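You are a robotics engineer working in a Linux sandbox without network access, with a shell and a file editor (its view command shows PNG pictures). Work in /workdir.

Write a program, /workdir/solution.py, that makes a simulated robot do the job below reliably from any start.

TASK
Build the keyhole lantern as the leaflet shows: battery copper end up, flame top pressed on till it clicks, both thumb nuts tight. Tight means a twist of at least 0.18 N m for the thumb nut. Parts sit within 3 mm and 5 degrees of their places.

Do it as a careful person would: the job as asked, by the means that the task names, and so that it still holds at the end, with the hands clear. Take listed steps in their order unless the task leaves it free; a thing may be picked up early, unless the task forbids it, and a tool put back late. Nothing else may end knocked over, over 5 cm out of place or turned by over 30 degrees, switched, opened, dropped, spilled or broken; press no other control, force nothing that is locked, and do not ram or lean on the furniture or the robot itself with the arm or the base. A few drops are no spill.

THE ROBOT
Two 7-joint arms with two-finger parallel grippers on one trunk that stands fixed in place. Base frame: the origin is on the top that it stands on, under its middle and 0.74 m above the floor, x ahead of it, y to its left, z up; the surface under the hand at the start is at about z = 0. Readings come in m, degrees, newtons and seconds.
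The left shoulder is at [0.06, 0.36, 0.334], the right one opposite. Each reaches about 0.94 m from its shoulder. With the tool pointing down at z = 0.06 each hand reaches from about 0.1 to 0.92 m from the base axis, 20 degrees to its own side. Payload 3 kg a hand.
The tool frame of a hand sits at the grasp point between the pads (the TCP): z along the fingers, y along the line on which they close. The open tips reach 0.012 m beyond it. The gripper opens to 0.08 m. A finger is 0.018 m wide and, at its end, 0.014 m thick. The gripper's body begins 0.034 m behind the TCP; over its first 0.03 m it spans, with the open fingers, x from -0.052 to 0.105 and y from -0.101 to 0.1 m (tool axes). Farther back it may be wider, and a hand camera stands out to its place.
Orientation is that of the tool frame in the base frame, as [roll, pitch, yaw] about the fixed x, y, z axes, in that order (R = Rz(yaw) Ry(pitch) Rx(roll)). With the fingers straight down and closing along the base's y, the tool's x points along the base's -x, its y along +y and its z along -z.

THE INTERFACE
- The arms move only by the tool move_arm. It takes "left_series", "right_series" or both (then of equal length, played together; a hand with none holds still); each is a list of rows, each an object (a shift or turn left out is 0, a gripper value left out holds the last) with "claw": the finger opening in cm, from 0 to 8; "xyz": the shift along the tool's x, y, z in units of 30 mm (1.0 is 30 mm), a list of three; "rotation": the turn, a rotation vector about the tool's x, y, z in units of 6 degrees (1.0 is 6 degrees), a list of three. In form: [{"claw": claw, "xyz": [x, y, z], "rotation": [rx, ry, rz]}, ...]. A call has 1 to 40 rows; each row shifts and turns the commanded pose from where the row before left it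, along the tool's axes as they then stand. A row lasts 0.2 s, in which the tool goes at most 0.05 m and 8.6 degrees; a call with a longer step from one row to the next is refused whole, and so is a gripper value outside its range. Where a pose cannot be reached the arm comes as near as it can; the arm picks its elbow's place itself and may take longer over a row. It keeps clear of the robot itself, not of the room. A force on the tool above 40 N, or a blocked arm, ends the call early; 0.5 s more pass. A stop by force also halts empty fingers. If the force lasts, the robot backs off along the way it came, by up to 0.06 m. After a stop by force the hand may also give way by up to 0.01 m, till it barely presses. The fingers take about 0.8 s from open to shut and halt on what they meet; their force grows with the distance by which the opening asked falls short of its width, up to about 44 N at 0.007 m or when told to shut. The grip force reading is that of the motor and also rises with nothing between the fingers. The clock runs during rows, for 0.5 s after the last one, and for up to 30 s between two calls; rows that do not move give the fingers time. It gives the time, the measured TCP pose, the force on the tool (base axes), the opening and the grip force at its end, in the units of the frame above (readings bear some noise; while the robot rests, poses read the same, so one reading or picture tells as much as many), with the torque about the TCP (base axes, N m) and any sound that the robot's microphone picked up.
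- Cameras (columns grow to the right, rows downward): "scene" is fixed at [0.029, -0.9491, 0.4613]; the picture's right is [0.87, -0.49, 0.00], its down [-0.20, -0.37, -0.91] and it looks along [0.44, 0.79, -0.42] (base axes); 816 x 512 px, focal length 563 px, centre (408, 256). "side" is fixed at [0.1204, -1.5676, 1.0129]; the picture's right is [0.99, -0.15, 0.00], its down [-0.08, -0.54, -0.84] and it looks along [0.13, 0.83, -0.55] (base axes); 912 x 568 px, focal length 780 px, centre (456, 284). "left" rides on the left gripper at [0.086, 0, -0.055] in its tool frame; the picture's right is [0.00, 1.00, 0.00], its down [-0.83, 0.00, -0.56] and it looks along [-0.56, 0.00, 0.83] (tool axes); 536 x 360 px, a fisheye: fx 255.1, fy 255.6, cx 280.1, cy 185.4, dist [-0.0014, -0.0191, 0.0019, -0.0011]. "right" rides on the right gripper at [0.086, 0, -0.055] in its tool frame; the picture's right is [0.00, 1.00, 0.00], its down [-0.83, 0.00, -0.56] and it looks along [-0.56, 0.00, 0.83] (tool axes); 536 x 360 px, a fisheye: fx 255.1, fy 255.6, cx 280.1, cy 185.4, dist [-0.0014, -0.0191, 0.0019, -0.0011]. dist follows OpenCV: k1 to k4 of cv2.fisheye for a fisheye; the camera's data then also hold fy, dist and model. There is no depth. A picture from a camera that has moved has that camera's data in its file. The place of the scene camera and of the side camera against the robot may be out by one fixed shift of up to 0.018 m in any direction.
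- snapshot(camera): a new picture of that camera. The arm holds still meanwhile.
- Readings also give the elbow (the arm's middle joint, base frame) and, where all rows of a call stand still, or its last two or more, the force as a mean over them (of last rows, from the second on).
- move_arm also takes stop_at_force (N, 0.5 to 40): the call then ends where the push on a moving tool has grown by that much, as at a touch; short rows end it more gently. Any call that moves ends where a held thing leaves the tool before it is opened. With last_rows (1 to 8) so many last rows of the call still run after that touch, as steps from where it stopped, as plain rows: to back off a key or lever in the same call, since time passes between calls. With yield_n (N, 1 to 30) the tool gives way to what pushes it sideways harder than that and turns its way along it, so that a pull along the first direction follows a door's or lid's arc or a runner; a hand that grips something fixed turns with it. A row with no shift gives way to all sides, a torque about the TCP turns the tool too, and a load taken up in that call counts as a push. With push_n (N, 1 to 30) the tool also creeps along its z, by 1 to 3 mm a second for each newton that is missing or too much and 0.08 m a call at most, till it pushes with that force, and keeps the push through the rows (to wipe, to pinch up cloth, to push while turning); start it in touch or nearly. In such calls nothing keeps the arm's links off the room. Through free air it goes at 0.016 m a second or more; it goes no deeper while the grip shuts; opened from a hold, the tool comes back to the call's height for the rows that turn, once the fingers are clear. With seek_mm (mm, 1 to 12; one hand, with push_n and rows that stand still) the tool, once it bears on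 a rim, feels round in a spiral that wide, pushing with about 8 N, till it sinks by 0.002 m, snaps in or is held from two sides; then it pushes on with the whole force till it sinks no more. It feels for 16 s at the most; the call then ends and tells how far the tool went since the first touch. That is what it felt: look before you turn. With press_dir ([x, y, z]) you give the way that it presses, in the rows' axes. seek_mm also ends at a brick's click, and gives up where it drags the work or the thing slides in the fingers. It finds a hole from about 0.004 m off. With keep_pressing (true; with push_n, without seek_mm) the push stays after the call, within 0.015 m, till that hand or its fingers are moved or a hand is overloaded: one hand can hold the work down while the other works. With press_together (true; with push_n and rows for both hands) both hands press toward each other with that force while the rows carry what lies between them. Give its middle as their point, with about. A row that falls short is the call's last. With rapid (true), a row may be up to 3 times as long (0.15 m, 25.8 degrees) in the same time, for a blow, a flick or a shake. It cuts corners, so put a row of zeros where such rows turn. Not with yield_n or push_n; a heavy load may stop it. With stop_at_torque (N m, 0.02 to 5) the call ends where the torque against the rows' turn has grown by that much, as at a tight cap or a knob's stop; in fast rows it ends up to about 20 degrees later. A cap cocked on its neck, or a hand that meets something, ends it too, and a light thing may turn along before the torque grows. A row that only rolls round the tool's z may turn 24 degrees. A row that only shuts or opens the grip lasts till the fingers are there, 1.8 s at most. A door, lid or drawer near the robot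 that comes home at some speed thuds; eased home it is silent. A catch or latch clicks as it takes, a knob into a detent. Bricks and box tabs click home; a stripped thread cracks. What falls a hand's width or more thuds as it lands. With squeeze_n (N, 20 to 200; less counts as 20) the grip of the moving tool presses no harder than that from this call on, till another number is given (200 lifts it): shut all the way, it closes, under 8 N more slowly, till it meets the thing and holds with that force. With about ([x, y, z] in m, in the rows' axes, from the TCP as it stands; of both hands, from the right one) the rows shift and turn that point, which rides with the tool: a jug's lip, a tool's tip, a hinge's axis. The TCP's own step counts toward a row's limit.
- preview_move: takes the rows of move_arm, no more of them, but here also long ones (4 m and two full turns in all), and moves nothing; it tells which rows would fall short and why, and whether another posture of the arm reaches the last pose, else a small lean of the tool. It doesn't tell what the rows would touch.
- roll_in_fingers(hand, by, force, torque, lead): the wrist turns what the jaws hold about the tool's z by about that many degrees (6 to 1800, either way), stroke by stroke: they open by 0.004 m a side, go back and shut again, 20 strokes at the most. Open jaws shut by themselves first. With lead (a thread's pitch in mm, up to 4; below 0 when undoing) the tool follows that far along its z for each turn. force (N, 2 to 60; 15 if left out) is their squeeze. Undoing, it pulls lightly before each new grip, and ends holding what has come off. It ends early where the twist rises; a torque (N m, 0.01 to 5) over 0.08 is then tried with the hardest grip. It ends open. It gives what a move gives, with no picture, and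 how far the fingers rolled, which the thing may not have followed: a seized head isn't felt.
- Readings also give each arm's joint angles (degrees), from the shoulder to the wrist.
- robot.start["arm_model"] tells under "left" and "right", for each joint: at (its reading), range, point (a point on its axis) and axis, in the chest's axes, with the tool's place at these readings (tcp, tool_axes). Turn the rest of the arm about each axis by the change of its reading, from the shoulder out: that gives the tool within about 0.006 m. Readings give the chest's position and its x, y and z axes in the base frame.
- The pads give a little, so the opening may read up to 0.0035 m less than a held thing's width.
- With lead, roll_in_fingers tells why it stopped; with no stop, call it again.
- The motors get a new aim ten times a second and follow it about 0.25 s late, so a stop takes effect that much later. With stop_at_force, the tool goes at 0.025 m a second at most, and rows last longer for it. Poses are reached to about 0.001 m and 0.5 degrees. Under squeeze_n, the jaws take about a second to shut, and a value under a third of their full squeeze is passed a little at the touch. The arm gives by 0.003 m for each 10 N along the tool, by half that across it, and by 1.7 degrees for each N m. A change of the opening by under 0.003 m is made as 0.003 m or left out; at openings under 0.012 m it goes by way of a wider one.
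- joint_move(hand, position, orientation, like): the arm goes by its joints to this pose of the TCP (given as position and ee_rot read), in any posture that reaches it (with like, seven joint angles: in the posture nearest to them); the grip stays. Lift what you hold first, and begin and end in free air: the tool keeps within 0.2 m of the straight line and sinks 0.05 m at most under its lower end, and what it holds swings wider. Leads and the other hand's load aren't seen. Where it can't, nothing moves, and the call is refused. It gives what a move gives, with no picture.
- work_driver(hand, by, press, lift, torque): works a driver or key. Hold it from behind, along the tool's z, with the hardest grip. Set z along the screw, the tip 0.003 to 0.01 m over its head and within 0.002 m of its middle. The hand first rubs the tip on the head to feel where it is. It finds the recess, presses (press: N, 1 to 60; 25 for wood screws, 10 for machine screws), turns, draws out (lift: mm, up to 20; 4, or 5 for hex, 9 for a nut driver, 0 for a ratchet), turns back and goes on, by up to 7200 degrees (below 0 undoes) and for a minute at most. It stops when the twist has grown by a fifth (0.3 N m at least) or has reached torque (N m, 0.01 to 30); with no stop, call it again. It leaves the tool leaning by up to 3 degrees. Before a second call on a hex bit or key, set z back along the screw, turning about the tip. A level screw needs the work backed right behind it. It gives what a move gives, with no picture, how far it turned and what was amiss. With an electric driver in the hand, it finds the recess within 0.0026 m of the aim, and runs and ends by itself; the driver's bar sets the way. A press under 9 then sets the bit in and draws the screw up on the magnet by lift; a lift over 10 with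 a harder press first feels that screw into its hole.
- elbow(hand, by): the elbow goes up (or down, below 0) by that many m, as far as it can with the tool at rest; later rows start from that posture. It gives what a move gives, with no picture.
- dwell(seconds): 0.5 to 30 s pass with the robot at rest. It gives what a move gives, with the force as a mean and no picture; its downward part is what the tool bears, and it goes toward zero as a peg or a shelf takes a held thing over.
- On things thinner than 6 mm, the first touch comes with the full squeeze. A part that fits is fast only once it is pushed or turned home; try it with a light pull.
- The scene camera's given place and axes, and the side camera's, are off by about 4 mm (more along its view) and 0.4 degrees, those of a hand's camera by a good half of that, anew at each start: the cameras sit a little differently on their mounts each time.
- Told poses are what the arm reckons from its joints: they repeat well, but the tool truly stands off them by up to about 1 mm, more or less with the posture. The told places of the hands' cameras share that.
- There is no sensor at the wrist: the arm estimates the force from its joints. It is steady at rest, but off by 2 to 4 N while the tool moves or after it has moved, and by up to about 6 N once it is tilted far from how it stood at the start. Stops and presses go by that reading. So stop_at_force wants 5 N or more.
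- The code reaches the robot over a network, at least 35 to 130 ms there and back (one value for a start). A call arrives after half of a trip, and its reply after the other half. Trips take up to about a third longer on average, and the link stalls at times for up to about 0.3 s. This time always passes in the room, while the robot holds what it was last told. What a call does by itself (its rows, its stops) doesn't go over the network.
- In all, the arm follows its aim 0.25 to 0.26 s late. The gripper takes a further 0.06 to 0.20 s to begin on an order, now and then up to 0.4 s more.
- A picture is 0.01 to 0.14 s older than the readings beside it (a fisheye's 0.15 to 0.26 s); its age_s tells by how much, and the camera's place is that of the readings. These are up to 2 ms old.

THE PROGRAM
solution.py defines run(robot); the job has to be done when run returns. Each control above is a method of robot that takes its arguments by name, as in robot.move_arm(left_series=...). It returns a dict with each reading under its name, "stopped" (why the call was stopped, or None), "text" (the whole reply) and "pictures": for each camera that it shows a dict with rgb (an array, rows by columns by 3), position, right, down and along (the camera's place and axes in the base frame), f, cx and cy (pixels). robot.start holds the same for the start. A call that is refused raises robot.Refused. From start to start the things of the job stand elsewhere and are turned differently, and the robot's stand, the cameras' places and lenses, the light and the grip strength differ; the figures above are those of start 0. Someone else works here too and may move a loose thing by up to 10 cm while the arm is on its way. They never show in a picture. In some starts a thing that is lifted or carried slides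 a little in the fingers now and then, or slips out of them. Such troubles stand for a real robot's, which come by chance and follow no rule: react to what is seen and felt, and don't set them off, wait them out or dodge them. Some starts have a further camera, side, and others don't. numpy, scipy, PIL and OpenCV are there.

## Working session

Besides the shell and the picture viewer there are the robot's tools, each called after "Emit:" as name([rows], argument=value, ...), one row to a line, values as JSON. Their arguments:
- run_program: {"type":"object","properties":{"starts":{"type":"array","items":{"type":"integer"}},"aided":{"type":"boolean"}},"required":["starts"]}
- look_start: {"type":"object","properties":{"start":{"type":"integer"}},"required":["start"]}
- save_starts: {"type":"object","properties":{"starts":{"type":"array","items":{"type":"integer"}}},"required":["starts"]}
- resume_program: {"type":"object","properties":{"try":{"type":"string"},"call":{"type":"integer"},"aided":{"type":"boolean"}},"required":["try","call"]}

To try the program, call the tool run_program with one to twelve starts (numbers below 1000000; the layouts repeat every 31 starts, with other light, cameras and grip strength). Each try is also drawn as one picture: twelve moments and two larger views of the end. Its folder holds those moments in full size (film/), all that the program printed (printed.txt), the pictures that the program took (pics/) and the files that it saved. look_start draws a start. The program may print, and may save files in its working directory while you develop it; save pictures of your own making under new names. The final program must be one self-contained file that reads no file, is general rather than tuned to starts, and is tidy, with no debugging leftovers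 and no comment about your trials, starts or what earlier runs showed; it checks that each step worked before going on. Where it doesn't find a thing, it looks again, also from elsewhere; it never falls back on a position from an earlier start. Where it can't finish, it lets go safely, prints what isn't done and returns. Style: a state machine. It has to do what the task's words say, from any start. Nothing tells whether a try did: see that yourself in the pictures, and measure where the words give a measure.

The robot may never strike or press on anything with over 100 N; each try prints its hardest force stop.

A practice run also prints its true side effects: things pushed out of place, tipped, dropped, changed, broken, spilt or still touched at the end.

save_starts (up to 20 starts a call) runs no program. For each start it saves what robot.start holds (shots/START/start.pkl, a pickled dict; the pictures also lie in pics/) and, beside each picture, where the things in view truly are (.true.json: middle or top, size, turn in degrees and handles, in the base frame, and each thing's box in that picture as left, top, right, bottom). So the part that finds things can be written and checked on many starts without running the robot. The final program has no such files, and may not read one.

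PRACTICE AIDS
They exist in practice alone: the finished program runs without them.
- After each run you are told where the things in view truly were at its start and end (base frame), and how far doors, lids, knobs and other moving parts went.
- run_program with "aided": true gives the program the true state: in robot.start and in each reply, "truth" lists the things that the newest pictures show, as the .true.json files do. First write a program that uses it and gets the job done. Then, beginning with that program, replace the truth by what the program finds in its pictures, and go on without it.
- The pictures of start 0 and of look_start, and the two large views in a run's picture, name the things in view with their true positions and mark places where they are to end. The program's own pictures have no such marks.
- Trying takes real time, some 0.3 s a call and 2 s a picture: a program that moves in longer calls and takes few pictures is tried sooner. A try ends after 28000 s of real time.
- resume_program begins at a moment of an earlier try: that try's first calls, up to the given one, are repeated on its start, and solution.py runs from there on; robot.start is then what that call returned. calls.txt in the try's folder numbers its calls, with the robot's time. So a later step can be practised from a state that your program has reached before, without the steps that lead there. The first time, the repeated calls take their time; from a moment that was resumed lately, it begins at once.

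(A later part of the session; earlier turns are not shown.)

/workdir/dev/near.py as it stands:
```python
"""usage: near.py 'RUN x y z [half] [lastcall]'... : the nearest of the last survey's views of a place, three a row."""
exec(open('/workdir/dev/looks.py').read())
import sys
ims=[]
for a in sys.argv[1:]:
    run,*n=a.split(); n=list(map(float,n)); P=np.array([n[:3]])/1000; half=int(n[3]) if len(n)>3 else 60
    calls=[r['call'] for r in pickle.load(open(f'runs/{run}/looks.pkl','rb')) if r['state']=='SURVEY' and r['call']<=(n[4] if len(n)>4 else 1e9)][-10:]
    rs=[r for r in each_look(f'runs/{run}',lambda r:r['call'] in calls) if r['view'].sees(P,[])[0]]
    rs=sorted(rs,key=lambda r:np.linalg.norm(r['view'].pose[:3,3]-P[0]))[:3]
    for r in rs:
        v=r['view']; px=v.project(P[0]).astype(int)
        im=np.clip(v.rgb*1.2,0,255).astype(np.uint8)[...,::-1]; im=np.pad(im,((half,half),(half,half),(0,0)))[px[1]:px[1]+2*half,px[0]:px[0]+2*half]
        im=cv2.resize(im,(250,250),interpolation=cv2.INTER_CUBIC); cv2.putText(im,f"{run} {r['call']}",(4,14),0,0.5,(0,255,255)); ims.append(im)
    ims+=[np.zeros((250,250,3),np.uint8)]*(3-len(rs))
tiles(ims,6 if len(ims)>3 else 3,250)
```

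Emit:
run_program(starts=[4,6,8,13,14,18,20,21,24,25,26,27], aided=true)

```text
start 4: the program ran to its end; ended at 831 s after 476 calls; force stops 0; side effects: none; picture: runs/052_start4/film.png
truly, at the start (base frame, m): grooved post middle [0.405, 0.455, 0.084], turned -94.0 degrees; lantern panel middle [0.372, 0.318, 0.072], turned -94.0 degrees; grooved post middle [0.484, 0.449, 0.084], turned -94.0 degrees; lantern panel middle [0.414, 0.315, 0.072], turned -94.0 degrees; grooved post middle [0.4, 0.395, 0.084], turned -94.0 degrees; lantern panel middle [0.456, 0.312, 0.072], turned -94.0 degrees; grooved post middle [0.48, 0.39, 0.084], turned -94.0 degrees; lantern panel middle [0.498, 0.309, 0.072], turned -94.0 degrees; candle dish middle [0.295, -0.322, 0.008], turned -25.0 degrees; candle body middle [0.105, 0.072, 0.021], turned -135.0 degrees; battery middle [0.323, -0.074, 0.025], turned 57.0 degrees; amber tube middle [0.134, -0.08, 0.049], turned -20.0 degrees; lantern roof middle [0.429, -0.163, 0.015], turned -99.0 degrees; lantern handle middle [0.451, 0.097, 0.027], turned -92.0 degrees; flame top middle [0.38, -0.3, 0.02], turned -95.0 degrees; thumb nut middle [0.208, -0.082, 0.009], turned 52.0 degrees
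truly, at the end (base frame, m): grooved post middle [0.267, 0.03, 0.08], turned -2.0 degrees; lantern panel middle [0.367, 0.318, 0.072], turned -94.0 degrees; grooved post middle [0.366, 0.119, 0.08], turned 177.0 degrees; lantern panel middle [0.417, 0.315, 0.072], turned -94.0 degrees; grooved post middle [0.362, 0.025, 0.08], turned 87.0 degrees; lantern panel middle [0.459, 0.312, 0.072], turned -94.0 degrees; grooved post middle [0.272, 0.124, 0.08], turned -93.0 degrees; lantern panel middle [0.498, 0.309, 0.072], turned -94.0 degrees; candle dish middle [0.295, -0.322, 0.008], turned -25.0 degrees; candle body middle [0.105, 0.072, 0.021], turned -135.0 degrees; battery middle [0.323, -0.074, 0.025], turned 57.0 degrees; amber tube middle [0.134, -0.08, 0.049], turned -20.0 degrees; lantern roof middle [0.429, -0.163, 0.015], turned -99.0 degrees; lantern handle middle [0.56, -0.419, 0.027], turned -180.0 degrees; flame top middle [0.38, -0.3, 0.02], turned -95.0 degrees; thumb nut middle [0.208, -0.082, 0.009], turned 52.0 degrees
carry: DROPPED ON PURPOSE
align: stopped in row 3 (left hand): the held thing left the tool; the commanded pose is now the measured one
The lantern is built.

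start 6: the program ran to its end; ended at 1123 s after 602 calls; force stops 0; side effects: none; picture: runs/052_start6/film.png
truly, at the start (base frame, m): grooved post middle [0.392, 0.371, 0.084], turned -95.0 degrees; lantern panel middle [0.357, 0.234, 0.072], turned -95.0 degrees; grooved post middle [0.471, 0.364, 0.084], turned -95.0 degrees; lantern panel middle [0.398, 0.231, 0.072], turned -95.0 degrees; grooved post middle [0.386, 0.311, 0.084], turned -95.0 degrees; lantern panel middle [0.44, 0.227, 0.072], turned -95.0 degrees; grooved post middle [0.466, 0.304, 0.084], turned -95.0 degrees; lantern panel middle [0.482, 0.223, 0.072], turned -95.0 degrees; candle dish middle [0.161, 0.069, 0.008], turned 37.0 degrees; candle body middle [0.147, -0.244, 0.021], turned 149.0 degrees; battery middle [0.336, -0.227, 0.025], turned 105.0 degrees; amber tube middle [0.135, -0.02, 0.049], turned -90.0 degrees; lantern roof middle [0.462, -0.413, 0.015], turned 37.0 degrees; lantern handle middle [0.452, -0.042, 0.027], turned 96.0 degrees; flame top middle [0.208, -0.203, 0.02], turned -1.0 degrees; thumb nut middle [0.293, -0.333, 0.009], turned -82.0 degrees
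truly, at the end (base frame, m): grooved post middle [0.361, -0.042, 0.08], turned 90.0 degrees; lantern panel middle [0.357, 0.234, 0.072], turned -95.0 degrees; grooved post middle [0.474, 0.215, 0.138], turned -95.0 degrees; lantern panel middle [0.399, 0.231, 0.072], turned -95.0 degrees; grooved post middle [0.361, 0.052, 0.08], turned -179.0 degrees; lantern panel middle [0.443, 0.227, 0.072], turned -95.0 degrees; grooved post middle [0.267, 0.051, 0.08], turned -90.0 degrees; lantern panel middle [0.487, 0.222, 0.072], turned -95.0 degrees; candle dish middle [0.161, 0.069, 0.008], turned 37.0 degrees; candle body middle [0.147, -0.244, 0.021], turned 149.0 degrees; battery middle [0.336, -0.227, 0.025], turned 105.0 degrees; amber tube middle [0.135, -0.02, 0.049], turned -90.0 degrees; lantern roof middle [0.462, -0.413, 0.015], turned 37.0 degrees; lantern handle middle [0.581, 0.501, 0.027], turned 142.0 degrees; flame top middle [0.208, -0.203, 0.02], turned -1.0 degrees; thumb nut middle [0.293, -0.333, 0.009], turned -82.0 degrees
carry: DROPPED ON PURPOSE
choose: no way found to bring the post 4
choose: no way found to bring the post 4
grasp: the post is not where it was
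choose: no way found to bring the post 4
choose: no way found to bring the post 4
approach: the post is not where it was
Not done: post 4

start 8: the program ran to its end; ended at 1222 s after 624 calls; force stops 0; side effects: none; picture: runs/052_start8/film.png
truly, at the start (base frame, m): grooved post middle [0.358, 0.276, 0.084], turned -85.0 degrees; lantern panel middle [0.348, 0.135, 0.072], turned -85.0 degrees; grooved post middle [0.437, 0.284, 0.084], turned -85.0 degrees; lantern panel middle [0.39, 0.139, 0.072], turned -85.0 degrees; grooved post middle [0.363, 0.216, 0.084], turned -85.0 degrees; lantern panel middle [0.431, 0.143, 0.072], turned -85.0 degrees; grooved post middle [0.443, 0.224, 0.084], turned -85.0 degrees; lantern panel middle [0.473, 0.147, 0.072], turned -85.0 degrees; candle dish middle [0.179, -0.21, 0.008], turned 115.0 degrees; candle body middle [0.29, -0.309, 0.021], turned -168.0 degrees; battery middle [0.208, -0.463, 0.025], turned 149.0 degrees; amber tube middle [0.484, -0.408, 0.049], turned 18.0 degrees; lantern roof middle [0.415, -0.262, 0.015], turned -89.0 degrees; lantern handle middle [0.399, -0.031, 0.027], turned -83.0 degrees; flame top middle [0.282, -0.392, 0.02], turned -107.0 degrees; thumb nut middle [0.462, -0.125, 0.009], turned -59.0 degrees
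truly, at the end (base frame, m): grooved post middle [0.34, -0.003, 0.08], turned -180.0 degrees; lantern panel middle [0.348, 0.135, 0.072], turned -85.0 degrees; grooved post middle [0.43, 0.076, 0.012], turned 97.0 degrees; lantern panel middle [0.39, 0.139, 0.072], turned -85.0 degrees; grooved post middle [0.245, -0.004, 0.08], turned -89.0 degrees; lantern panel middle [0.431, 0.143, 0.072], turned -85.0 degrees; grooved post middle [0.34, -0.098, 0.08], turned 91.0 degrees; lantern panel middle [0.473, 0.147, 0.072], turned -85.0 degrees; candle dish middle [0.179, -0.21, 0.008], turned 115.0 degrees; candle body middle [0.29, -0.309, 0.021], turned -168.0 degrees; battery middle [0.208, -0.463, 0.025], turned 149.0 degrees; amber tube middle [0.484, -0.408, 0.049], turned 18.0 degrees; lantern roof middle [0.415, -0.262, 0.015], turned -89.0 degrees; lantern handle middle [0.559, 0.44, 0.027], turned 0.0 degrees; flame top middle [0.282, -0.392, 0.02], turned -107.0 degrees; thumb nut middle [0.462, -0.125, 0.009], turned -59.0 degrees
carry: DROPPED ON PURPOSE
grasp: stopped in row 4 (right hand): the held thing left the tool; the commanded pose is now the measured one
grasp: stopped in row 4 (right hand): the held thing left the tool; the commanded pose is now the measured one
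choose: no way found to bring the post 4
choose: no way found to bring the post 4
choose: no way found to bring the post 4
choose: no way found to bring the post 4
choose: no way found to bring the post 4
choose: no way found to bring the post 4
choose: no way found to bring the post 4
Not done: post 4

start 13: the program ran to its end; ended at 564 s after 363 calls; force stops 0; side effects: none; picture: runs/052_start13/film.png
truly, at the start (base frame, m): grooved post middle [0.484, 0.55, 0.084], turned -105.0 degrees; lantern panel middle [0.425, 0.422, 0.072], turned -105.0 degrees; grooved post middle [0.561, 0.53, 0.084], turned -105.0 degrees; lantern panel middle [0.466, 0.411, 0.072], turned -105.0 degrees; grooved post middle [0.468, 0.493, 0.084], turned -105.0 degrees; lantern panel middle [0.506, 0.4, 0.072], turned -105.0 degrees; grooved post middle [0.545, 0.472, 0.084], turned -105.0 degrees; lantern panel middle [0.547, 0.389, 0.072], turned -105.0 degrees; candle dish middle [0.221, -0.019, 0.008], turned -99.0 degrees; candle body middle [0.389, -0.208, 0.021], turned -175.0 degrees; battery middle [0.159, -0.178, 0.025], turned -134.0 degrees; amber tube middle [0.301, -0.039, 0.049], turned -13.0 degrees; lantern roof middle [0.436, -0.058, 0.015], turned -99.0 degrees; lantern handle middle [0.492, 0.14, 0.027], turned -82.0 degrees; flame top middle [0.259, -0.194, 0.02], turned 22.0 degrees; thumb nut middle [0.228, -0.251, 0.009], turned 160.0 degrees
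truly, at the end (base frame, m): grooved post middle [0.396, 0.221, 0.08], turned 170.0 degrees; lantern panel middle [0.421, 0.423, 0.072], turned -105.0 degrees; grooved post middle [0.304, 0.237, 0.08], turned -100.0 degrees; lantern panel middle [0.469, 0.41, 0.072], turned -105.0 degrees; grooved post middle [0.288, 0.144, 0.08], turned -9.0 degrees; lantern panel middle [0.506, 0.4, 0.072], turned -105.0 degrees; grooved post middle [0.381, 0.129, 0.08], turned 81.0 degrees; lantern panel middle [0.547, 0.389, 0.072], turned -105.0 degrees; candle dish middle [0.221, -0.019, 0.008], turned -99.0 degrees; candle body middle [0.389, -0.208, 0.021], turned -175.0 degrees; battery middle [0.159, -0.178, 0.025], turned -134.0 degrees; amber tube middle [0.301, -0.039, 0.049], turned -13.0 degrees; lantern roof middle [0.436, -0.058, 0.015], turned -99.0 degrees; lantern handle middle [0.52, -0.342, 0.027], turned -53.0 degrees; flame top middle [0.259, -0.194, 0.02], turned 22.0 degrees; thumb nut middle [0.228, -0.251, 0.009], turned 160.0 degrees
carry: DROPPED ON PURPOSE
grasp: the post is not where it was
approach: the post is not where it was
The lantern is built.

start 14: the program ran to its end; ended at 585 s after 357 calls; force stops 0; side effects: none; picture: runs/052_start14/film.png
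truly, at the start (base frame, m): grooved post middle [0.31, 0.334, 0.084], turned -81.0 degrees; lantern panel middle [0.31, 0.193, 0.072], turned -81.0 degrees; grooved post middle [0.389, 0.347, 0.084], turned -81.0 degrees; lantern panel middle [0.352, 0.2, 0.072], turned -81.0 degrees; grooved post middle [0.32, 0.275, 0.084], turned -81.0 degrees; lantern panel middle [0.393, 0.207, 0.072], turned -81.0 degrees; grooved post middle [0.399, 0.288, 0.084], turned -81.0 degrees; lantern panel middle [0.435, 0.213, 0.072], turned -81.0 degrees; candle dish middle [0.14, 0.031, 0.008], turned 113.0 degrees; candle body middle [0.347, -0.267, 0.021], turned 153.0 degrees; battery middle [0.2, -0.346, 0.025], turned -47.0 degrees; amber tube middle [0.288, -0.396, 0.049], turned 57.0 degrees; lantern roof middle [0.468, -0.188, 0.015], turned -82.0 degrees; lantern handle middle [0.441, 0.02, 0.027], turned -95.0 degrees; flame top middle [0.425, -0.344, 0.02], turned 133.0 degrees; thumb nut middle [0.371, -0.361, 0.009], turned 175.0 degrees
truly, at the end (base frame, m): grooved post middle [0.257, 0.046, 0.08], turned -80.0 degrees; lantern panel middle [0.31, 0.193, 0.072], turned -81.0 degrees; grooved post middle [0.365, -0.031, 0.08], turned 100.0 degrees; lantern panel middle [0.352, 0.2, 0.072], turned -81.0 degrees; grooved post middle [0.273, -0.047, 0.08], turned 10.0 degrees; lantern panel middle [0.393, 0.207, 0.072], turned -81.0 degrees; grooved post middle [0.35, 0.062, 0.08], turned -170.0 degrees; lantern panel middle [0.435, 0.213, 0.072], turned -81.0 degrees; candle dish middle [0.14, 0.031, 0.008], turned 113.0 degrees; candle body middle [0.347, -0.267, 0.021], turned 153.0 degrees; battery middle [0.2, -0.346, 0.025], turned -47.0 degrees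; amber tube middle [0.288, -0.396, 0.049], turned 57.0 degrees; lantern roof middle [0.468, -0.188, 0.015], turned -82.0 degrees; lantern handle middle [0.48, 0.54, 0.027], turned 7.0 degrees; flame top middle [0.425, -0.344, 0.02], turned 133.0 degrees; thumb nut middle [0.371, -0.361, 0.009], turned 175.0 degrees
carry: DROPPED ON PURPOSE
The lantern is built.

start 18: the program ran to its end; ended at 437 s after 278 calls; force stops 0; side effects: none; picture: runs/052_start18/film.png
truly, at the start (base frame, m): grooved post middle [0.275, 0.279, 0.084], turned -77.0 degrees; lantern panel middle [0.284, 0.139, 0.072], turned -77.0 degrees; grooved post middle [0.353, 0.297, 0.084], turned -77.0 degrees; lantern panel middle [0.325, 0.148, 0.072], turned -77.0 degrees; grooved post middle [0.288, 0.221, 0.084], turned -77.0 degrees; lantern panel middle [0.366, 0.158, 0.072], turned -77.0 degrees; grooved post middle [0.366, 0.239, 0.084], turned -77.0 degrees; lantern panel middle [0.406, 0.167, 0.072], turned -77.0 degrees; candle dish middle [0.324, -0.428, 0.008], turned 0.0 degrees; candle body middle [0.368, -0.521, 0.021], turned 16.0 degrees; battery middle [0.262, -0.257, 0.025], turned -85.0 degrees; amber tube middle [0.576, -0.358, 0.049], turned -109.0 degrees; lantern roof middle [0.398, -0.272, 0.015], turned -173.0 degrees; lantern handle middle [0.385, -0.041, 0.027], turned -74.0 degrees; flame top middle [0.139, -0.482, 0.02], turned 91.0 degrees; thumb nut middle [0.105, -0.2, 0.009], turned 105.0 degrees
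truly, at the end (base frame, m): grooved post middle [0.233, -0.129, 0.08], turned 9.0 degrees; lantern panel middle [0.284, 0.139, 0.072], turned -77.0 degrees; grooved post middle [0.312, -0.022, 0.08], turned -171.0 degrees; lantern panel middle [0.325, 0.148, 0.072], turned -77.0 degrees; grooved post middle [0.219, -0.036, 0.08], turned -81.0 degrees; lantern panel middle [0.366, 0.158, 0.072], turned -77.0 degrees; grooved post middle [0.326, -0.115, 0.08], turned 99.0 degrees; lantern panel middle [0.406, 0.167, 0.072], turned -77.0 degrees; candle dish middle [0.324, -0.428, 0.008], turned 0.0 degrees; candle body middle [0.368, -0.521, 0.021], turned 16.0 degrees; battery middle [0.262, -0.257, 0.025], turned -85.0 degrees; amber tube middle [0.576, -0.358, 0.049], turned -109.0 degrees; lantern roof middle [0.398, -0.272, 0.015], turned -173.0 degrees; lantern handle middle [0.56, -0.54, 0.027], turned 165.0 degrees; flame top middle [0.139, -0.482, 0.02], turned 91.0 degrees; thumb nut middle [0.105, -0.2, 0.009], turned 105.0 degrees
carry: DROPPED ON PURPOSE
The lantern is built.

start 20: the program ran to its end; ended at 625 s after 386 calls; force stops 0; side effects: none; picture: runs/052_start20/film.png
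truly, at the start (base frame, m): grooved post middle [0.282, 0.37, 0.084], turned -77.0 degrees; lantern panel middle [0.29, 0.23, 0.072], turned -77.0 degrees; grooved post middle [0.36, 0.388, 0.084], turned -77.0 degrees; lantern panel middle [0.331, 0.239, 0.072], turned -77.0 degrees; grooved post middle [0.295, 0.312, 0.084], turned -77.0 degrees; lantern panel middle [0.372, 0.248, 0.072], turned -77.0 degrees; grooved post middle [0.373, 0.33, 0.084], turned -77.0 degrees; lantern panel middle [0.413, 0.258, 0.072], turned -77.0 degrees; candle dish middle [0.072, -0.09, 0.008], turned -46.0 degrees; candle body middle [0.301, -0.417, 0.021], turned 67.0 degrees; battery middle [0.305, -0.281, 0.025], turned -76.0 degrees; amber tube middle [0.158, -0.248, 0.049], turned -46.0 degrees; lantern roof middle [0.579, -0.374, 0.015], turned 117.0 degrees; lantern handle middle [0.41, 0.022, 0.027], turned 97.0 degrees; flame top middle [0.332, -0.165, 0.02], turned -45.0 degrees; thumb nut middle [0.414, -0.183, 0.009], turned 44.0 degrees
truly, at the end (base frame, m): grooved post middle [0.259, -0.08, 0.08], turned 10.0 degrees; lantern panel middle [0.29, 0.23, 0.072], turned -77.0 degrees; grooved post middle [0.352, -0.064, 0.08], turned 100.0 degrees; lantern panel middle [0.331, 0.239, 0.072], turned -77.0 degrees; grooved post middle [0.243, 0.012, 0.08], turned -80.0 degrees; lantern panel middle [0.372, 0.248, 0.072], turned -77.0 degrees; grooved post middle [0.335, 0.029, 0.08], turned -169.0 degrees; lantern panel middle [0.413, 0.258, 0.072], turned -77.0 degrees; candle dish middle [0.072, -0.09, 0.008], turned -46.0 degrees; candle body middle [0.301, -0.417, 0.021], turned 67.0 degrees; battery middle [0.305, -0.281, 0.025], turned -76.0 degrees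; amber tube middle [0.158, -0.248, 0.049], turned -46.0 degrees; lantern roof middle [0.579, -0.374, 0.015], turned 117.0 degrees; lantern handle middle [0.421, -0.499, 0.027], turned 143.0 degrees; flame top middle [0.332, -0.165, 0.02], turned -45.0 degrees; thumb nut middle [0.414, -0.183, 0.009], turned 44.0 degrees
carry: DROPPED ON PURPOSE
check: the post 4 does not sit in its place
The lantern is built.

start 21: the program ran to its end; ended at 1609 s after 868 calls; force stops 0; side effects: none; picture: runs/052_start21/film.png
truly, at the start (base frame, m): grooved post middle [0.369, 0.437, 0.084], turned -94.0 degrees; lantern panel middle [0.336, 0.301, 0.072], turned -94.0 degrees; grooved post middle [0.449, 0.431, 0.084], turned -94.0 degrees; lantern panel middle [0.377, 0.297, 0.072], turned -94.0 degrees; grooved post middle [0.365, 0.378, 0.084], turned -94.0 degrees; lantern panel middle [0.419, 0.294, 0.072], turned -94.0 degrees; grooved post middle [0.444, 0.371, 0.084], turned -94.0 degrees; lantern panel middle [0.461, 0.291, 0.072], turned -94.0 degrees; candle dish middle [0.068, 0.125, 0.008], turned 170.0 degrees; candle body middle [0.124, 0.022, 0.021], turned -111.0 degrees; battery middle [0.118, -0.14, 0.025], turned 114.0 degrees; amber tube middle [0.229, -0.115, 0.049], turned -67.0 degrees; lantern roof middle [0.401, -0.135, 0.015], turned -94.0 degrees; lantern handle middle [0.422, 0.076, 0.027], turned 107.0 degrees; flame top middle [0.398, -0.286, 0.02], turned -36.0 degrees; thumb nut middle [0.344, -0.36, 0.009], turned -76.0 degrees
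truly, at the end (base frame, m): grooved post middle [0.236, 0.058, 0.08], turned -3.0 degrees; lantern panel middle [0.287, 0.239, 0.032], turned -5.0 degrees; grooved post middle [0.334, 0.149, 0.08], turned 177.0 degrees; lantern panel middle [0.332, 0.101, 0.086], turned -92.0 degrees; grooved post middle [0.24, 0.152, 0.08], turned -92.0 degrees; lantern panel middle [0.238, 0.105, 0.086], turned 88.0 degrees; grooved post middle [0.33, 0.055, 0.08], turned 88.0 degrees; lantern panel middle [0.287, 0.151, 0.086], turned -2.0 degrees; candle dish middle [0.068, 0.125, 0.008], turned 170.0 degrees; candle body middle [0.124, 0.022, 0.021], turned -111.0 degrees; battery middle [0.118, -0.14, 0.025], turned 114.0 degrees; amber tube middle [0.229, -0.115, 0.049], turned -67.0 degrees; lantern roof middle [0.401, -0.135, 0.015], turned -94.0 degrees; lantern handle middle [0.52, -0.4, 0.027], turned 22.0 degrees; flame top middle [0.398, -0.286, 0.02], turned -36.0 degrees; thumb nut middle [0.344, -0.36, 0.009], turned -76.0 degrees
carry: DROPPED ON PURPOSE
grasp: stopped in row 4 (right hand): the held thing left the tool; the commanded pose is now the measured one
choose: no way found to bring the panel 3
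grasp: stopped in row 5 (right hand): the held thing left the tool; the commanded pose is now the measured one
align: the panel met something above its seat
choose: no way found to bring the panel 4
choose: no way found to bring the panel 4
choose: no way found to bring the panel 4
choose: no way found to bring the panel 4
choose: no way found to bring the panel 4
choose: no way found to bring the panel 4
choose: no way found to bring the panel 4
Not done: panel 4

start 24: the program ran to its end; ended at 750 s after 469 calls; force stops 0; side effects: none; picture: runs/052_start24/film.png
truly, at the start (base frame, m): grooved post middle [0.46, 0.501, 0.084], turned -101.0 degrees; lantern panel middle [0.411, 0.369, 0.072], turned -101.0 degrees; grooved post middle [0.539, 0.486, 0.084], turned -101.0 degrees; lantern panel middle [0.452, 0.361, 0.072], turned -101.0 degrees; grooved post middle [0.449, 0.443, 0.084], turned -101.0 degrees; lantern panel middle [0.493, 0.353, 0.072], turned -101.0 degrees; grooved post middle [0.527, 0.427, 0.084], turned -101.0 degrees; lantern panel middle [0.535, 0.345, 0.072], turned -101.0 degrees; candle dish middle [0.37, -0.056, 0.008], turned 24.0 degrees; candle body middle [0.187, 0.223, 0.021], turned 63.0 degrees; battery middle [0.3, 0.044, 0.025], turned 37.0 degrees; amber tube middle [0.2, 0.147, 0.049], turned -125.0 degrees; lantern roof middle [0.497, -0.189, 0.015], turned -101.0 degrees; lantern handle middle [0.48, 0.15, 0.027], turned -121.0 degrees; flame top middle [0.252, -0.186, 0.02], turned 17.0 degrees; thumb nut middle [0.092, 0.179, 0.009], turned -41.0 degrees
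truly, at the end (base frame, m): grooved post middle [0.307, 0.232, 0.08], turned -101.0 degrees; lantern panel middle [0.333, 0.13, 0.086], turned -12.0 degrees; grooved post middle [0.399, 0.213, 0.08], turned 169.0 degrees; lantern panel middle [0.39, 0.167, 0.086], turned -101.0 degrees; grooved post middle [0.38, 0.121, 0.08], turned 79.0 degrees; lantern panel middle [0.353, 0.222, 0.086], turned 168.0 degrees; grooved post middle [0.288, 0.14, 0.08], turned -12.0 degrees; lantern panel middle [0.297, 0.186, 0.086], turned 78.0 degrees; candle dish middle [0.37, -0.056, 0.008], turned 24.0 degrees; candle body middle [0.34, -0.16, 0.021], turned 70.0 degrees; battery middle [0.3, 0.044, 0.025], turned 37.0 degrees; amber tube middle [0.157, 0.106, 0.049], turned -125.0 degrees; lantern roof middle [0.497, -0.189, 0.015], turned -101.0 degrees; lantern handle middle [0.181, -0.02, 0.027], turned 30.0 degrees; flame top middle [0.252, -0.186, 0.02], turned 17.0 degrees; thumb nut middle [0.092, 0.179, 0.009], turned -41.0 degrees
carry: DROPPED ON PURPOSE
The lantern is built.

start 25: the program ran to its end; ended at 905 s after 564 calls; force stops 0; side effects: none; picture: runs/052_start25/film.png
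truly, at the start (base frame, m): grooved post middle [0.34, 0.318, 0.084], turned -77.0 degrees; lantern panel middle [0.35, 0.178, 0.072], turned -77.0 degrees; grooved post middle [0.418, 0.337, 0.084], turned -77.0 degrees; lantern panel middle [0.39, 0.187, 0.072], turned -77.0 degrees; grooved post middle [0.354, 0.26, 0.084], turned -77.0 degrees; lantern panel middle [0.431, 0.197, 0.072], turned -77.0 degrees; grooved post middle [0.432, 0.278, 0.084], turned -77.0 degrees; lantern panel middle [0.472, 0.207, 0.072], turned -77.0 degrees; candle dish middle [0.136, -0.222, 0.008], turned 47.0 degrees; candle body middle [0.254, -0.215, 0.021], turned 161.0 degrees; battery middle [0.53, -0.239, 0.025], turned 95.0 degrees; amber tube middle [0.191, -0.391, 0.049], turned 79.0 degrees; lantern roof middle [0.472, -0.392, 0.015], turned -67.0 degrees; lantern handle middle [0.464, 0.015, 0.027], turned -70.0 degrees; flame top middle [0.361, -0.21, 0.02], turned -121.0 degrees; thumb nut middle [0.494, -0.112, 0.009], turned 128.0 degrees
truly, at the end (base frame, m): grooved post middle [0.293, -0.108, 0.08], turned 8.0 degrees; lantern panel middle [0.378, -0.048, 0.086], turned -81.0 degrees; grooved post middle [0.386, -0.094, 0.08], turned 98.0 degrees; lantern panel middle [0.325, -0.008, 0.086], turned 9.0 degrees; grooved post middle [0.279, -0.015, 0.08], turned -81.0 degrees; lantern panel middle [0.286, -0.061, 0.086], turned -81.0 degrees; grooved post middle [0.371, -0.001, 0.08], turned -172.0 degrees; lantern panel middle [0.424, 0.048, 0.016], turned 0.0 degrees; candle dish middle [0.136, -0.222, 0.008], turned 47.0 degrees; candle body middle [0.254, -0.215, 0.021], turned 161.0 degrees; battery middle [0.53, -0.239, 0.025], turned 95.0 degrees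; amber tube middle [0.191, -0.391, 0.049], turned 79.0 degrees; lantern roof middle [0.472, -0.392, 0.015], turned -67.0 degrees; lantern handle middle [0.519, 0.46, 0.027], turned -30.0 degrees; flame top middle [0.361, -0.21, 0.02], turned -121.0 degrees; thumb nut middle [0.494, -0.112, 0.009], turned 128.0 degrees
carry: DROPPED ON PURPOSE
choose: no way found to bring the panel 4
choose: no way found to bring the panel 4
choose: no way found to bring the panel 4
choose: no way found to bring the panel 4
choose: no way found to bring the panel 4
choose: no way found to bring the panel 4
Not done: panel 4

start 26: the program ran to its end; ended at 1377 s after 778 calls; force stops 0; side effects: none; picture: runs/052_start26/film.png
truly, at the start (base frame, m): grooved post middle [0.361, 0.37, 0.084], turned -83.0 degrees; lantern panel middle [0.356, 0.229, 0.072], turned -83.0 degrees; grooved post middle [0.44, 0.38, 0.084], turned -83.0 degrees; lantern panel middle [0.398, 0.235, 0.072], turned -83.0 degrees; grooved post middle [0.369, 0.311, 0.084], turned -83.0 degrees; lantern panel middle [0.439, 0.24, 0.072], turned -83.0 degrees; grooved post middle [0.448, 0.321, 0.084], turned -83.0 degrees; lantern panel middle [0.481, 0.245, 0.072], turned -83.0 degrees; candle dish middle [0.259, -0.146, 0.008], turned -63.0 degrees; candle body middle [0.197, 0.008, 0.021], turned 7.0 degrees; battery middle [0.318, -0.425, 0.025], turned 57.0 degrees; amber tube middle [0.124, -0.172, 0.049], turned 25.0 degrees; lantern roof middle [0.432, -0.192, 0.015], turned -6.0 degrees; lantern handle middle [0.462, 0.037, 0.027], turned -95.0 degrees; flame top middle [0.39, -0.369, 0.02], turned 74.0 degrees; thumb nut middle [0.24, -0.235, 0.009], turned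 -31.0 degrees
truly, at the end (base frame, m): grooved post middle [0.268, 0.056, 0.08], turned -85.0 degrees; lantern panel middle [0.367, 0.019, 0.086], turned -84.0 degrees; grooved post middle [0.361, 0.066, 0.08], turned -174.0 degrees; lantern panel middle [0.315, 0.06, 0.086], turned 6.0 degrees; grooved post middle [0.278, -0.038, 0.08], turned 6.0 degrees; lantern panel middle [0.316, 0.162, 0.051], turned 96.0 degrees; grooved post middle [0.372, -0.027, 0.08], turned 96.0 degrees; lantern panel middle [0.273, 0.008, 0.086], turned -83.0 degrees; candle dish middle [0.259, -0.146, 0.008], turned -63.0 degrees; candle body middle [0.197, 0.008, 0.021], turned 7.0 degrees; battery middle [0.318, -0.425, 0.025], turned 57.0 degrees; amber tube middle [0.124, -0.172, 0.049], turned 25.0 degrees; lantern roof middle [0.432, -0.192, 0.015], turned -6.0 degrees; lantern handle middle [0.578, -0.461, 0.027], turned -157.0 degrees; flame top middle [0.39, -0.369, 0.02], turned 74.0 degrees; thumb nut middle [0.24, -0.235, 0.009], turned -31.0 degrees
carry: DROPPED ON PURPOSE
choose: no way found to bring the panel 4
choose: no way found to bring the panel 4
choose: no way found to bring the panel 4
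choose: no way found to bring the panel 4
grasp: the panel is not where it was
choose: no way found to bring the panel 4
choose: no way found to bring the panel 4
Not done: panel 4

start 27: the program ran to its end; ended at 4345 s after 2944 calls; force stops 0; side effects: none; picture: runs/052_start27/film.png
truly, at the start (base frame, m): grooved post middle [0.49, 0.486, 0.084], turned -105.0 degrees; lantern panel middle [0.433, 0.358, 0.072], turned -105.0 degrees; grooved post middle [0.568, 0.466, 0.084], turned -105.0 degrees; lantern panel middle [0.473, 0.347, 0.072], turned -105.0 degrees; grooved post middle [0.475, 0.428, 0.084], turned -105.0 degrees; lantern panel middle [0.514, 0.336, 0.072], turned -105.0 degrees; grooved post middle [0.552, 0.408, 0.084], turned -105.0 degrees; lantern panel middle [0.555, 0.326, 0.072], turned -105.0 degrees; candle dish middle [0.289, 0.006, 0.008], turned -1.0 degrees; candle body middle [0.294, -0.128, 0.021], turned 155.0 degrees; battery middle [0.295, -0.194, 0.025], turned -132.0 degrees; amber tube middle [0.191, 0.089, 0.049], turned 127.0 degrees; lantern roof middle [0.412, -0.114, 0.015], turned -99.0 degrees; lantern handle middle [0.495, 0.11, 0.027], turned -106.0 degrees; flame top middle [0.101, -0.031, 0.02], turned 87.0 degrees; thumb nut middle [0.232, -0.103, 0.009], turned -70.0 degrees
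truly, at the end (base frame, m): grooved post middle [0.305, 0.201, 0.08], turned -101.0 degrees; lantern panel middle [0.388, 0.137, 0.086], turned 79.0 degrees; grooved post middle [0.397, 0.183, 0.08], turned 169.0 degrees; lantern panel middle [0.35, 0.193, 0.086], turned 169.0 degrees; grooved post middle [0.38, 0.091, 0.08], turned 79.0 degrees; lantern panel middle [0.296, 0.155, 0.086], turned 79.0 degrees; grooved post middle [0.287, 0.108, 0.08], turned -11.0 degrees; lantern panel middle [0.511, 0.153, 0.039], turned -109.0 degrees; candle dish middle [0.289, 0.006, 0.008], turned -1.0 degrees; candle body middle [0.294, -0.128, 0.021], turned 155.0 degrees; battery middle [0.295, -0.194, 0.025], turned -132.0 degrees; amber tube middle [0.191, 0.089, 0.049], turned 127.0 degrees; lantern roof middle [0.412, -0.114, 0.015], turned -99.0 degrees; lantern handle middle [0.499, -0.378, 0.027], turned 173.0 degrees; flame top middle [0.101, -0.031, 0.02], turned 87.0 degrees; thumb nut middle [0.232, -0.103, 0.009], turned -70.0 degrees
carry: DROPPED ON PURPOSE
retry: the panel 2 does not go in
retry: the panel 2 does not go in
retry: the panel 2 does not go in
settle: the panel is not where it was
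retry: the panel 2 does not go in
retry: the panel does not go in
retry: the panel 2 does not go in
retry: the panel 2 does not go in
retry: the panel 2 does not go in
retry: the panel 2 does not go in
retry: the panel 2 does not go in
retry: the panel 2 does not go in
approach: the panel is not where it was
grasp: the hand met something on its way to the panel
grasp: the fingers did not close on the panel
grasp: the fingers did not close on the panel
grasp: the fingers did not close on the panel
grasp: the fingers did not close on the panel
grasp: the fingers did not close on the panel
choose: no way found to bring the panel 4
choose: no way found to bring the panel 4
Not done: panel 4
```

```bash
cd /workdir; cp dev/final_051.py solution.py; python3 dev/near.py '052_start8 430 76 12 70' '052_start21 287 239 32 70' '052_start25 424 48 16 70' '052_start26 316 162 51 70' '052_start27 511 153 39 70' '052_start6 474 215 138 80'; for r in 27 21; do echo == $r; sed -n '/DROPPED/,$p' runs/052_start$r/log.txt | grep -E "plan |TROUBLE|search panel|inspected|stance|located" | cut -c1-170 | uniq | head -42; done
```

```text
== 27
[263 398s] TROUBLE DROPPED ON PURPOSE
[298 442s] search panel 0.4 None
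[298 442s] search panel 0.48 (386.1,204.1,22.1) yaw 75.9 lean 0.0
[298 442s] plan panel 2 left (514.1,336.7,125.2) yaw 75.2 lean 172.5 2.2
[308 474s]    located [ 0.69  0.2   0.26  0.   -0.    0.15] 0.7 TRUE-est [-0.1  0.  -0.3] yaw -0.4 tilt 0 z [0.008, 0.136]
[312 478s]    located [-0.6  -0.08  0.77  0.01  0.    0.14] 0.71 TRUE-est [-0.1 -0.6 -1.1] yaw -0.5 tilt 0 z [0.008, 0.136]
[435 611s] TROUBLE the panel 2 does not go in
[453 634s]    located [ 0.38  0.38 -0.02  0.    0.   -0.27] 0.79 TRUE-est [-0.4 -0.1 -1.1] yaw -0.2 tilt 0 z [0.008, 0.136]
[488 680s] search panel 0.4 None
[488 680s] search panel 0.46 (385.9,203.4,22.2) yaw 76.5 lean 0.0
[488 680s] plan panel 2 left (554.6,326.1,125.2) yaw 75.4 lean 172.5 3.0
[498 720s]    located [ 0.    0.19  0.4   0.   -0.    0.15] 0.79 TRUE-est [-0.8 -0.  -0.6] yaw -0.5 tilt 0 z [0.008, 0.136]
[502 725s]    located [-0.23 -0.01  0.25  0.01 -0.    0.02] 0.78 TRUE-est [-0.8 -0.3 -0.8] yaw -0.5 tilt 0 z [0.008, 0.136]
[625 856s] TROUBLE the panel 2 does not go in
[643 878s]    located [-0.96  0.52  0.26  0.   -0.   -0.29] 0.77 TRUE-est [-0.6 -1.1 -1.1] yaw -0.2 tilt 0 z [0.008, 0.136]
[678 925s] search panel 0.4 None
[678 925s] search panel 0.46 (385.4,203.3,22.2) yaw 76.4 lean 0.0
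[678 925s] plan panel 2 left (514.1,336.5,125.5) yaw 75.1 lean 172.5 2.5
[688 963s]    located [0.38 0.23 0.13 0.   0.   0.16] 0.72 TRUE-est [-0.2 -0.1 -0.6] yaw -0.3 tilt 0 z [0.008, 0.136]
[692 967s]    located [-0.54  0.01  0.78  0.01 -0.    0.04] 0.68 TRUE-est [-0.3 -0.6 -1.4] yaw -0.3 tilt 0 z [0.008, 0.136]
[815 1101s] TROUBLE the panel 2 does not go in
[833 1124s]    located [ 0.79 -0.54  0.16  0.   -0.   -1.59] 0.1 TRUE-est [ 46.4 -10.9  -1.5] yaw 1.3 tilt 6 z [0.008, 0.136]
[833 1124s] TROUBLE the panel is not where it was
[869 1173s] search panel 0.55 (552.8,327.2,9.4) yaw -104.5 lean 6.0
[869 1173s] search panel 0.4 None
[869 1173s] search panel 0.45 (385.8,203.4,22.2) yaw 76.9 lean 0.0
[869 1173s] search panel 0.4 None
[869 1173s] search panel 0.41 (541.0,308.6,30.7) yaw -15.6 lean 90.0
[869 1173s] search panel 0.47 (540.4,307.9,31.9) yaw -16.7 lean 91.2
[869 1173s] plan panel 2 left (573.3,412.7,44.3) yaw -98.7 lean 133.4 29.5
[878 1218s]    stance 0 13 (579.9,425.1,28.1) yaw -4.1 lean 88.5
[878 1218s]    located [   4.91    0.62  123.77 -126.89  127.28   -1.47] 0.61 TRUE-est [-17.8   9.6  31.2] yaw -12.9 tilt 89 z [0.025, 0.097]
[879 1221s] plan panel 2 left (564.4,324.1,125.7) yaw 76.3 lean 170.4 5.5
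[885 1234s]    located [-0.83  2.05  0.21  0.71  0.1   0.19] 0.74 TRUE-est [-0.5 -0.9 -1.1] yaw -0.7 tilt 6 z [0.008, 0.136]
[889 1239s]    located [-0.74 -0.3   0.55 -0.16  0.14  0.04] 0.72 TRUE-est [-0.5 -1.5 -1.6] yaw -0.8 tilt 6 z [0.008, 0.136]
[1013 1370s] TROUBLE the panel 2 does not go in
[1132 1494s] TROUBLE the panel does not go in
[1169 1544s] search panel 0.4 None
[1169 1544s] search panel 0.45 (385.9,203.6,22.2) yaw 76.8 lean 0.0
[1169 1544s] search panel 0.4 None
[1169 1544s] search panel 0.73 (552.4,305.3,30.4) yaw -15.7 lean 90.0
[1169 1544s] search panel 0.4 None
== 21
[260 436s] TROUBLE DROPPED ON PURPOSE
[298 486s] search panel 0.4 None
[298 486s] search panel 0.69 (399.2,182.3,30.0) yaw -4.8 lean 90.0
[298 486s] plan panel 2 right (335.1,300.7,125.9) yaw -94.4 lean 165.0 3.0
[304 523s]    located [ 0.08 -0.92  0.33 -0.01 -0.    0.3 ] 0.67 TRUE-est [-1.1 -0.7 -0.3] yaw -179.9 tilt 0 z [0.008, 0.136]
[308 527s]    located [-0.14 -0.03  0.01 -0.01 -0.   -0.15] 0.63 TRUE-est [-1.1 -0.6 -0.3] yaw -179.7 tilt 0 z [0.008, 0.136]
[313 533s] TROUBLE stopped in row 4 (right hand): the held thing left the tool; the commanded pose is now the measured one
[352 586s] search panel 0.4 None
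[352 586s] search panel 0.43 (401.0,193.0,83.5) yaw -4.2 lean 116.4
[357 620s]    inspected 0.45 (408.9,191.2,83.5) yaw -0.3 lean 116.4 TRUE-est [ -4.5  -2.5 -25.1] yaw -4.7 tilt 90 z [0.026, 0.034]
[358 621s] plan panel 2 right (467.8,290.5,124.3) yaw -94.5 lean 171.6 3.4
[364 643s]    located [-0.18 -0.61  0.9   0.05  0.34 -0.09] 0.78 TRUE-est [-0.2 -0.  -0.2] yaw -179.9 tilt 4 z [0.008, 0.136]
[368 648s]    located [-0.98 -0.2   0.47 -0.07  0.23 -0.2 ] 0.69 TRUE-est [-0.3  0.7 -0.7] yaw -179.8 tilt 4 z [0.008, 0.136]
[392 678s] TROUBLE no way found to bring the panel 3
[429 744s] search panel 0.4 None
[429 744s] search panel 0.54 (330.9,299.9,16.7) yaw -94.2 lean 11.0
[429 744s] plan panel 3 right (336.4,321.1,132.8) yaw -94.8 lean 160.8 4.2
[435 780s]    located [-1.86 -4.94 -0.52 -1.89  0.25 -0.58] 0.66 TRUE-est [-0.7 -2.6  0.9] yaw -179.6 tilt 15 z [0.008, 0.152]
[439 784s]    located [-2.29 -0.29 -0.51 -0.13  0.99 -0.07] 0.66 TRUE-est [-0.7 -1.4  1.2] yaw -179.5 tilt 15 z [0.008, 0.152]
[445 791s] TROUBLE stopped in row 5 (right hand): the held thing left the tool; the commanded pose is now the measured one
[484 845s] search panel 0.4 None
[484 845s] search panel 0.41 (400.0,191.4,78.3) yaw -2.3 lean 114.8
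[489 879s]    inspected 0.22 (401.0,191.3,78.1) yaw -2.1 lean 115.0 TRUE-est [ -1.3  -3.  -21.1] yaw -2.9 tilt 90 z [0.026, 0.034]
[490 881s] plan panel left (408.6,292.0,42.8) yaw -94.7 lean 135.0 30.1
[499 911s]    located [-0.56  0.11 -0.33 -0.    0.25 -0.  ] 0.84 TRUE-est [ 0.5  0.1 -0. ] yaw -0.0 tilt 90 z [0.026, 0.034]
[503 916s]    located [-0.08 -0.19 -0.18 -0.01 -0.02  0.  ] 0.85 TRUE-est [ 0.6  0.3 -0.2] yaw -0.0 tilt 90 z [0.026, 0.034]
[518 938s] TROUBLE the panel met something above its seat
[532 961s]    stance 78 87 (398.3,182.5,30.3) yaw -5.3 lean 90.0
[532 961s]    located [-0.6  -0.08  0.55  0.03  0.36 -0.01] 0.89 TRUE-est [ 0.8 -0.3 -0.3] yaw 0.3 tilt 90 z [0.026, 0.034]
[567 1006s] search panel 0.4 None
[567 1006s] search panel 0.79 (296.8,303.8,34.7) yaw 172.1 lean 91.8
[575 1049s]    inspected 0.68 (296.5,304.9,35.2) yaw 172.6 lean 92.4 TRUE-est [-0.1 -2.6 -0.6] yaw -180.6 tilt 93 z [0.022, 0.042]
[576 1051s] plan panel left (408.6,292.2,42.8) yaw -95.2 lean 135.0 30.1
[582 1078s]    located [-0.16  0.05 -0.51 -0.    0.09 -0.  ] 0.88 TRUE-est [ 0.7  0.1 -0.2] yaw 0.3 tilt 90 z [0.026, 0.034]
[586 1083s]    located [-0.05  0.43  0.29 -0.01  0.02  0.  ] 0.83 TRUE-est [ 0.7 -0.2  0.3] yaw 0.4 tilt 90 z [0.026, 0.034]
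[615 1120s]    located [ 1.64 -0.91 -0.66  0.   -0.   -0.11] 0.75 TRUE-est [ 0.  -0.8 -0.2] yaw 0.5 tilt 0 z [0.008, 0.136]
[616 1122s] plan panel 3 right (336.0,301.8,126.1) yaw -94.5 lean 164.9 1.7
[626 1155s]    located [-1.3  -1.11  0.25 -0.01 -0.    0.04] 0.56 TRUE-est [-0.9  0.5 -0.4] yaw 0.4 tilt 0 z [0.008, 0.136]
[630 1159s]    located [-0.29 -0.    0.33 -0.01  0.01 -0.02] 0.55 TRUE-est [-0.9  0.8 -0.8] yaw 0.5 tilt 0 z [0.008, 0.136]
[653 1189s] TROUBLE no way found to bring the panel 4
[690 1254s] TROUBLE no way found to bring the panel 4
[723 1320s] TROUBLE no way found to bring the panel 4
```

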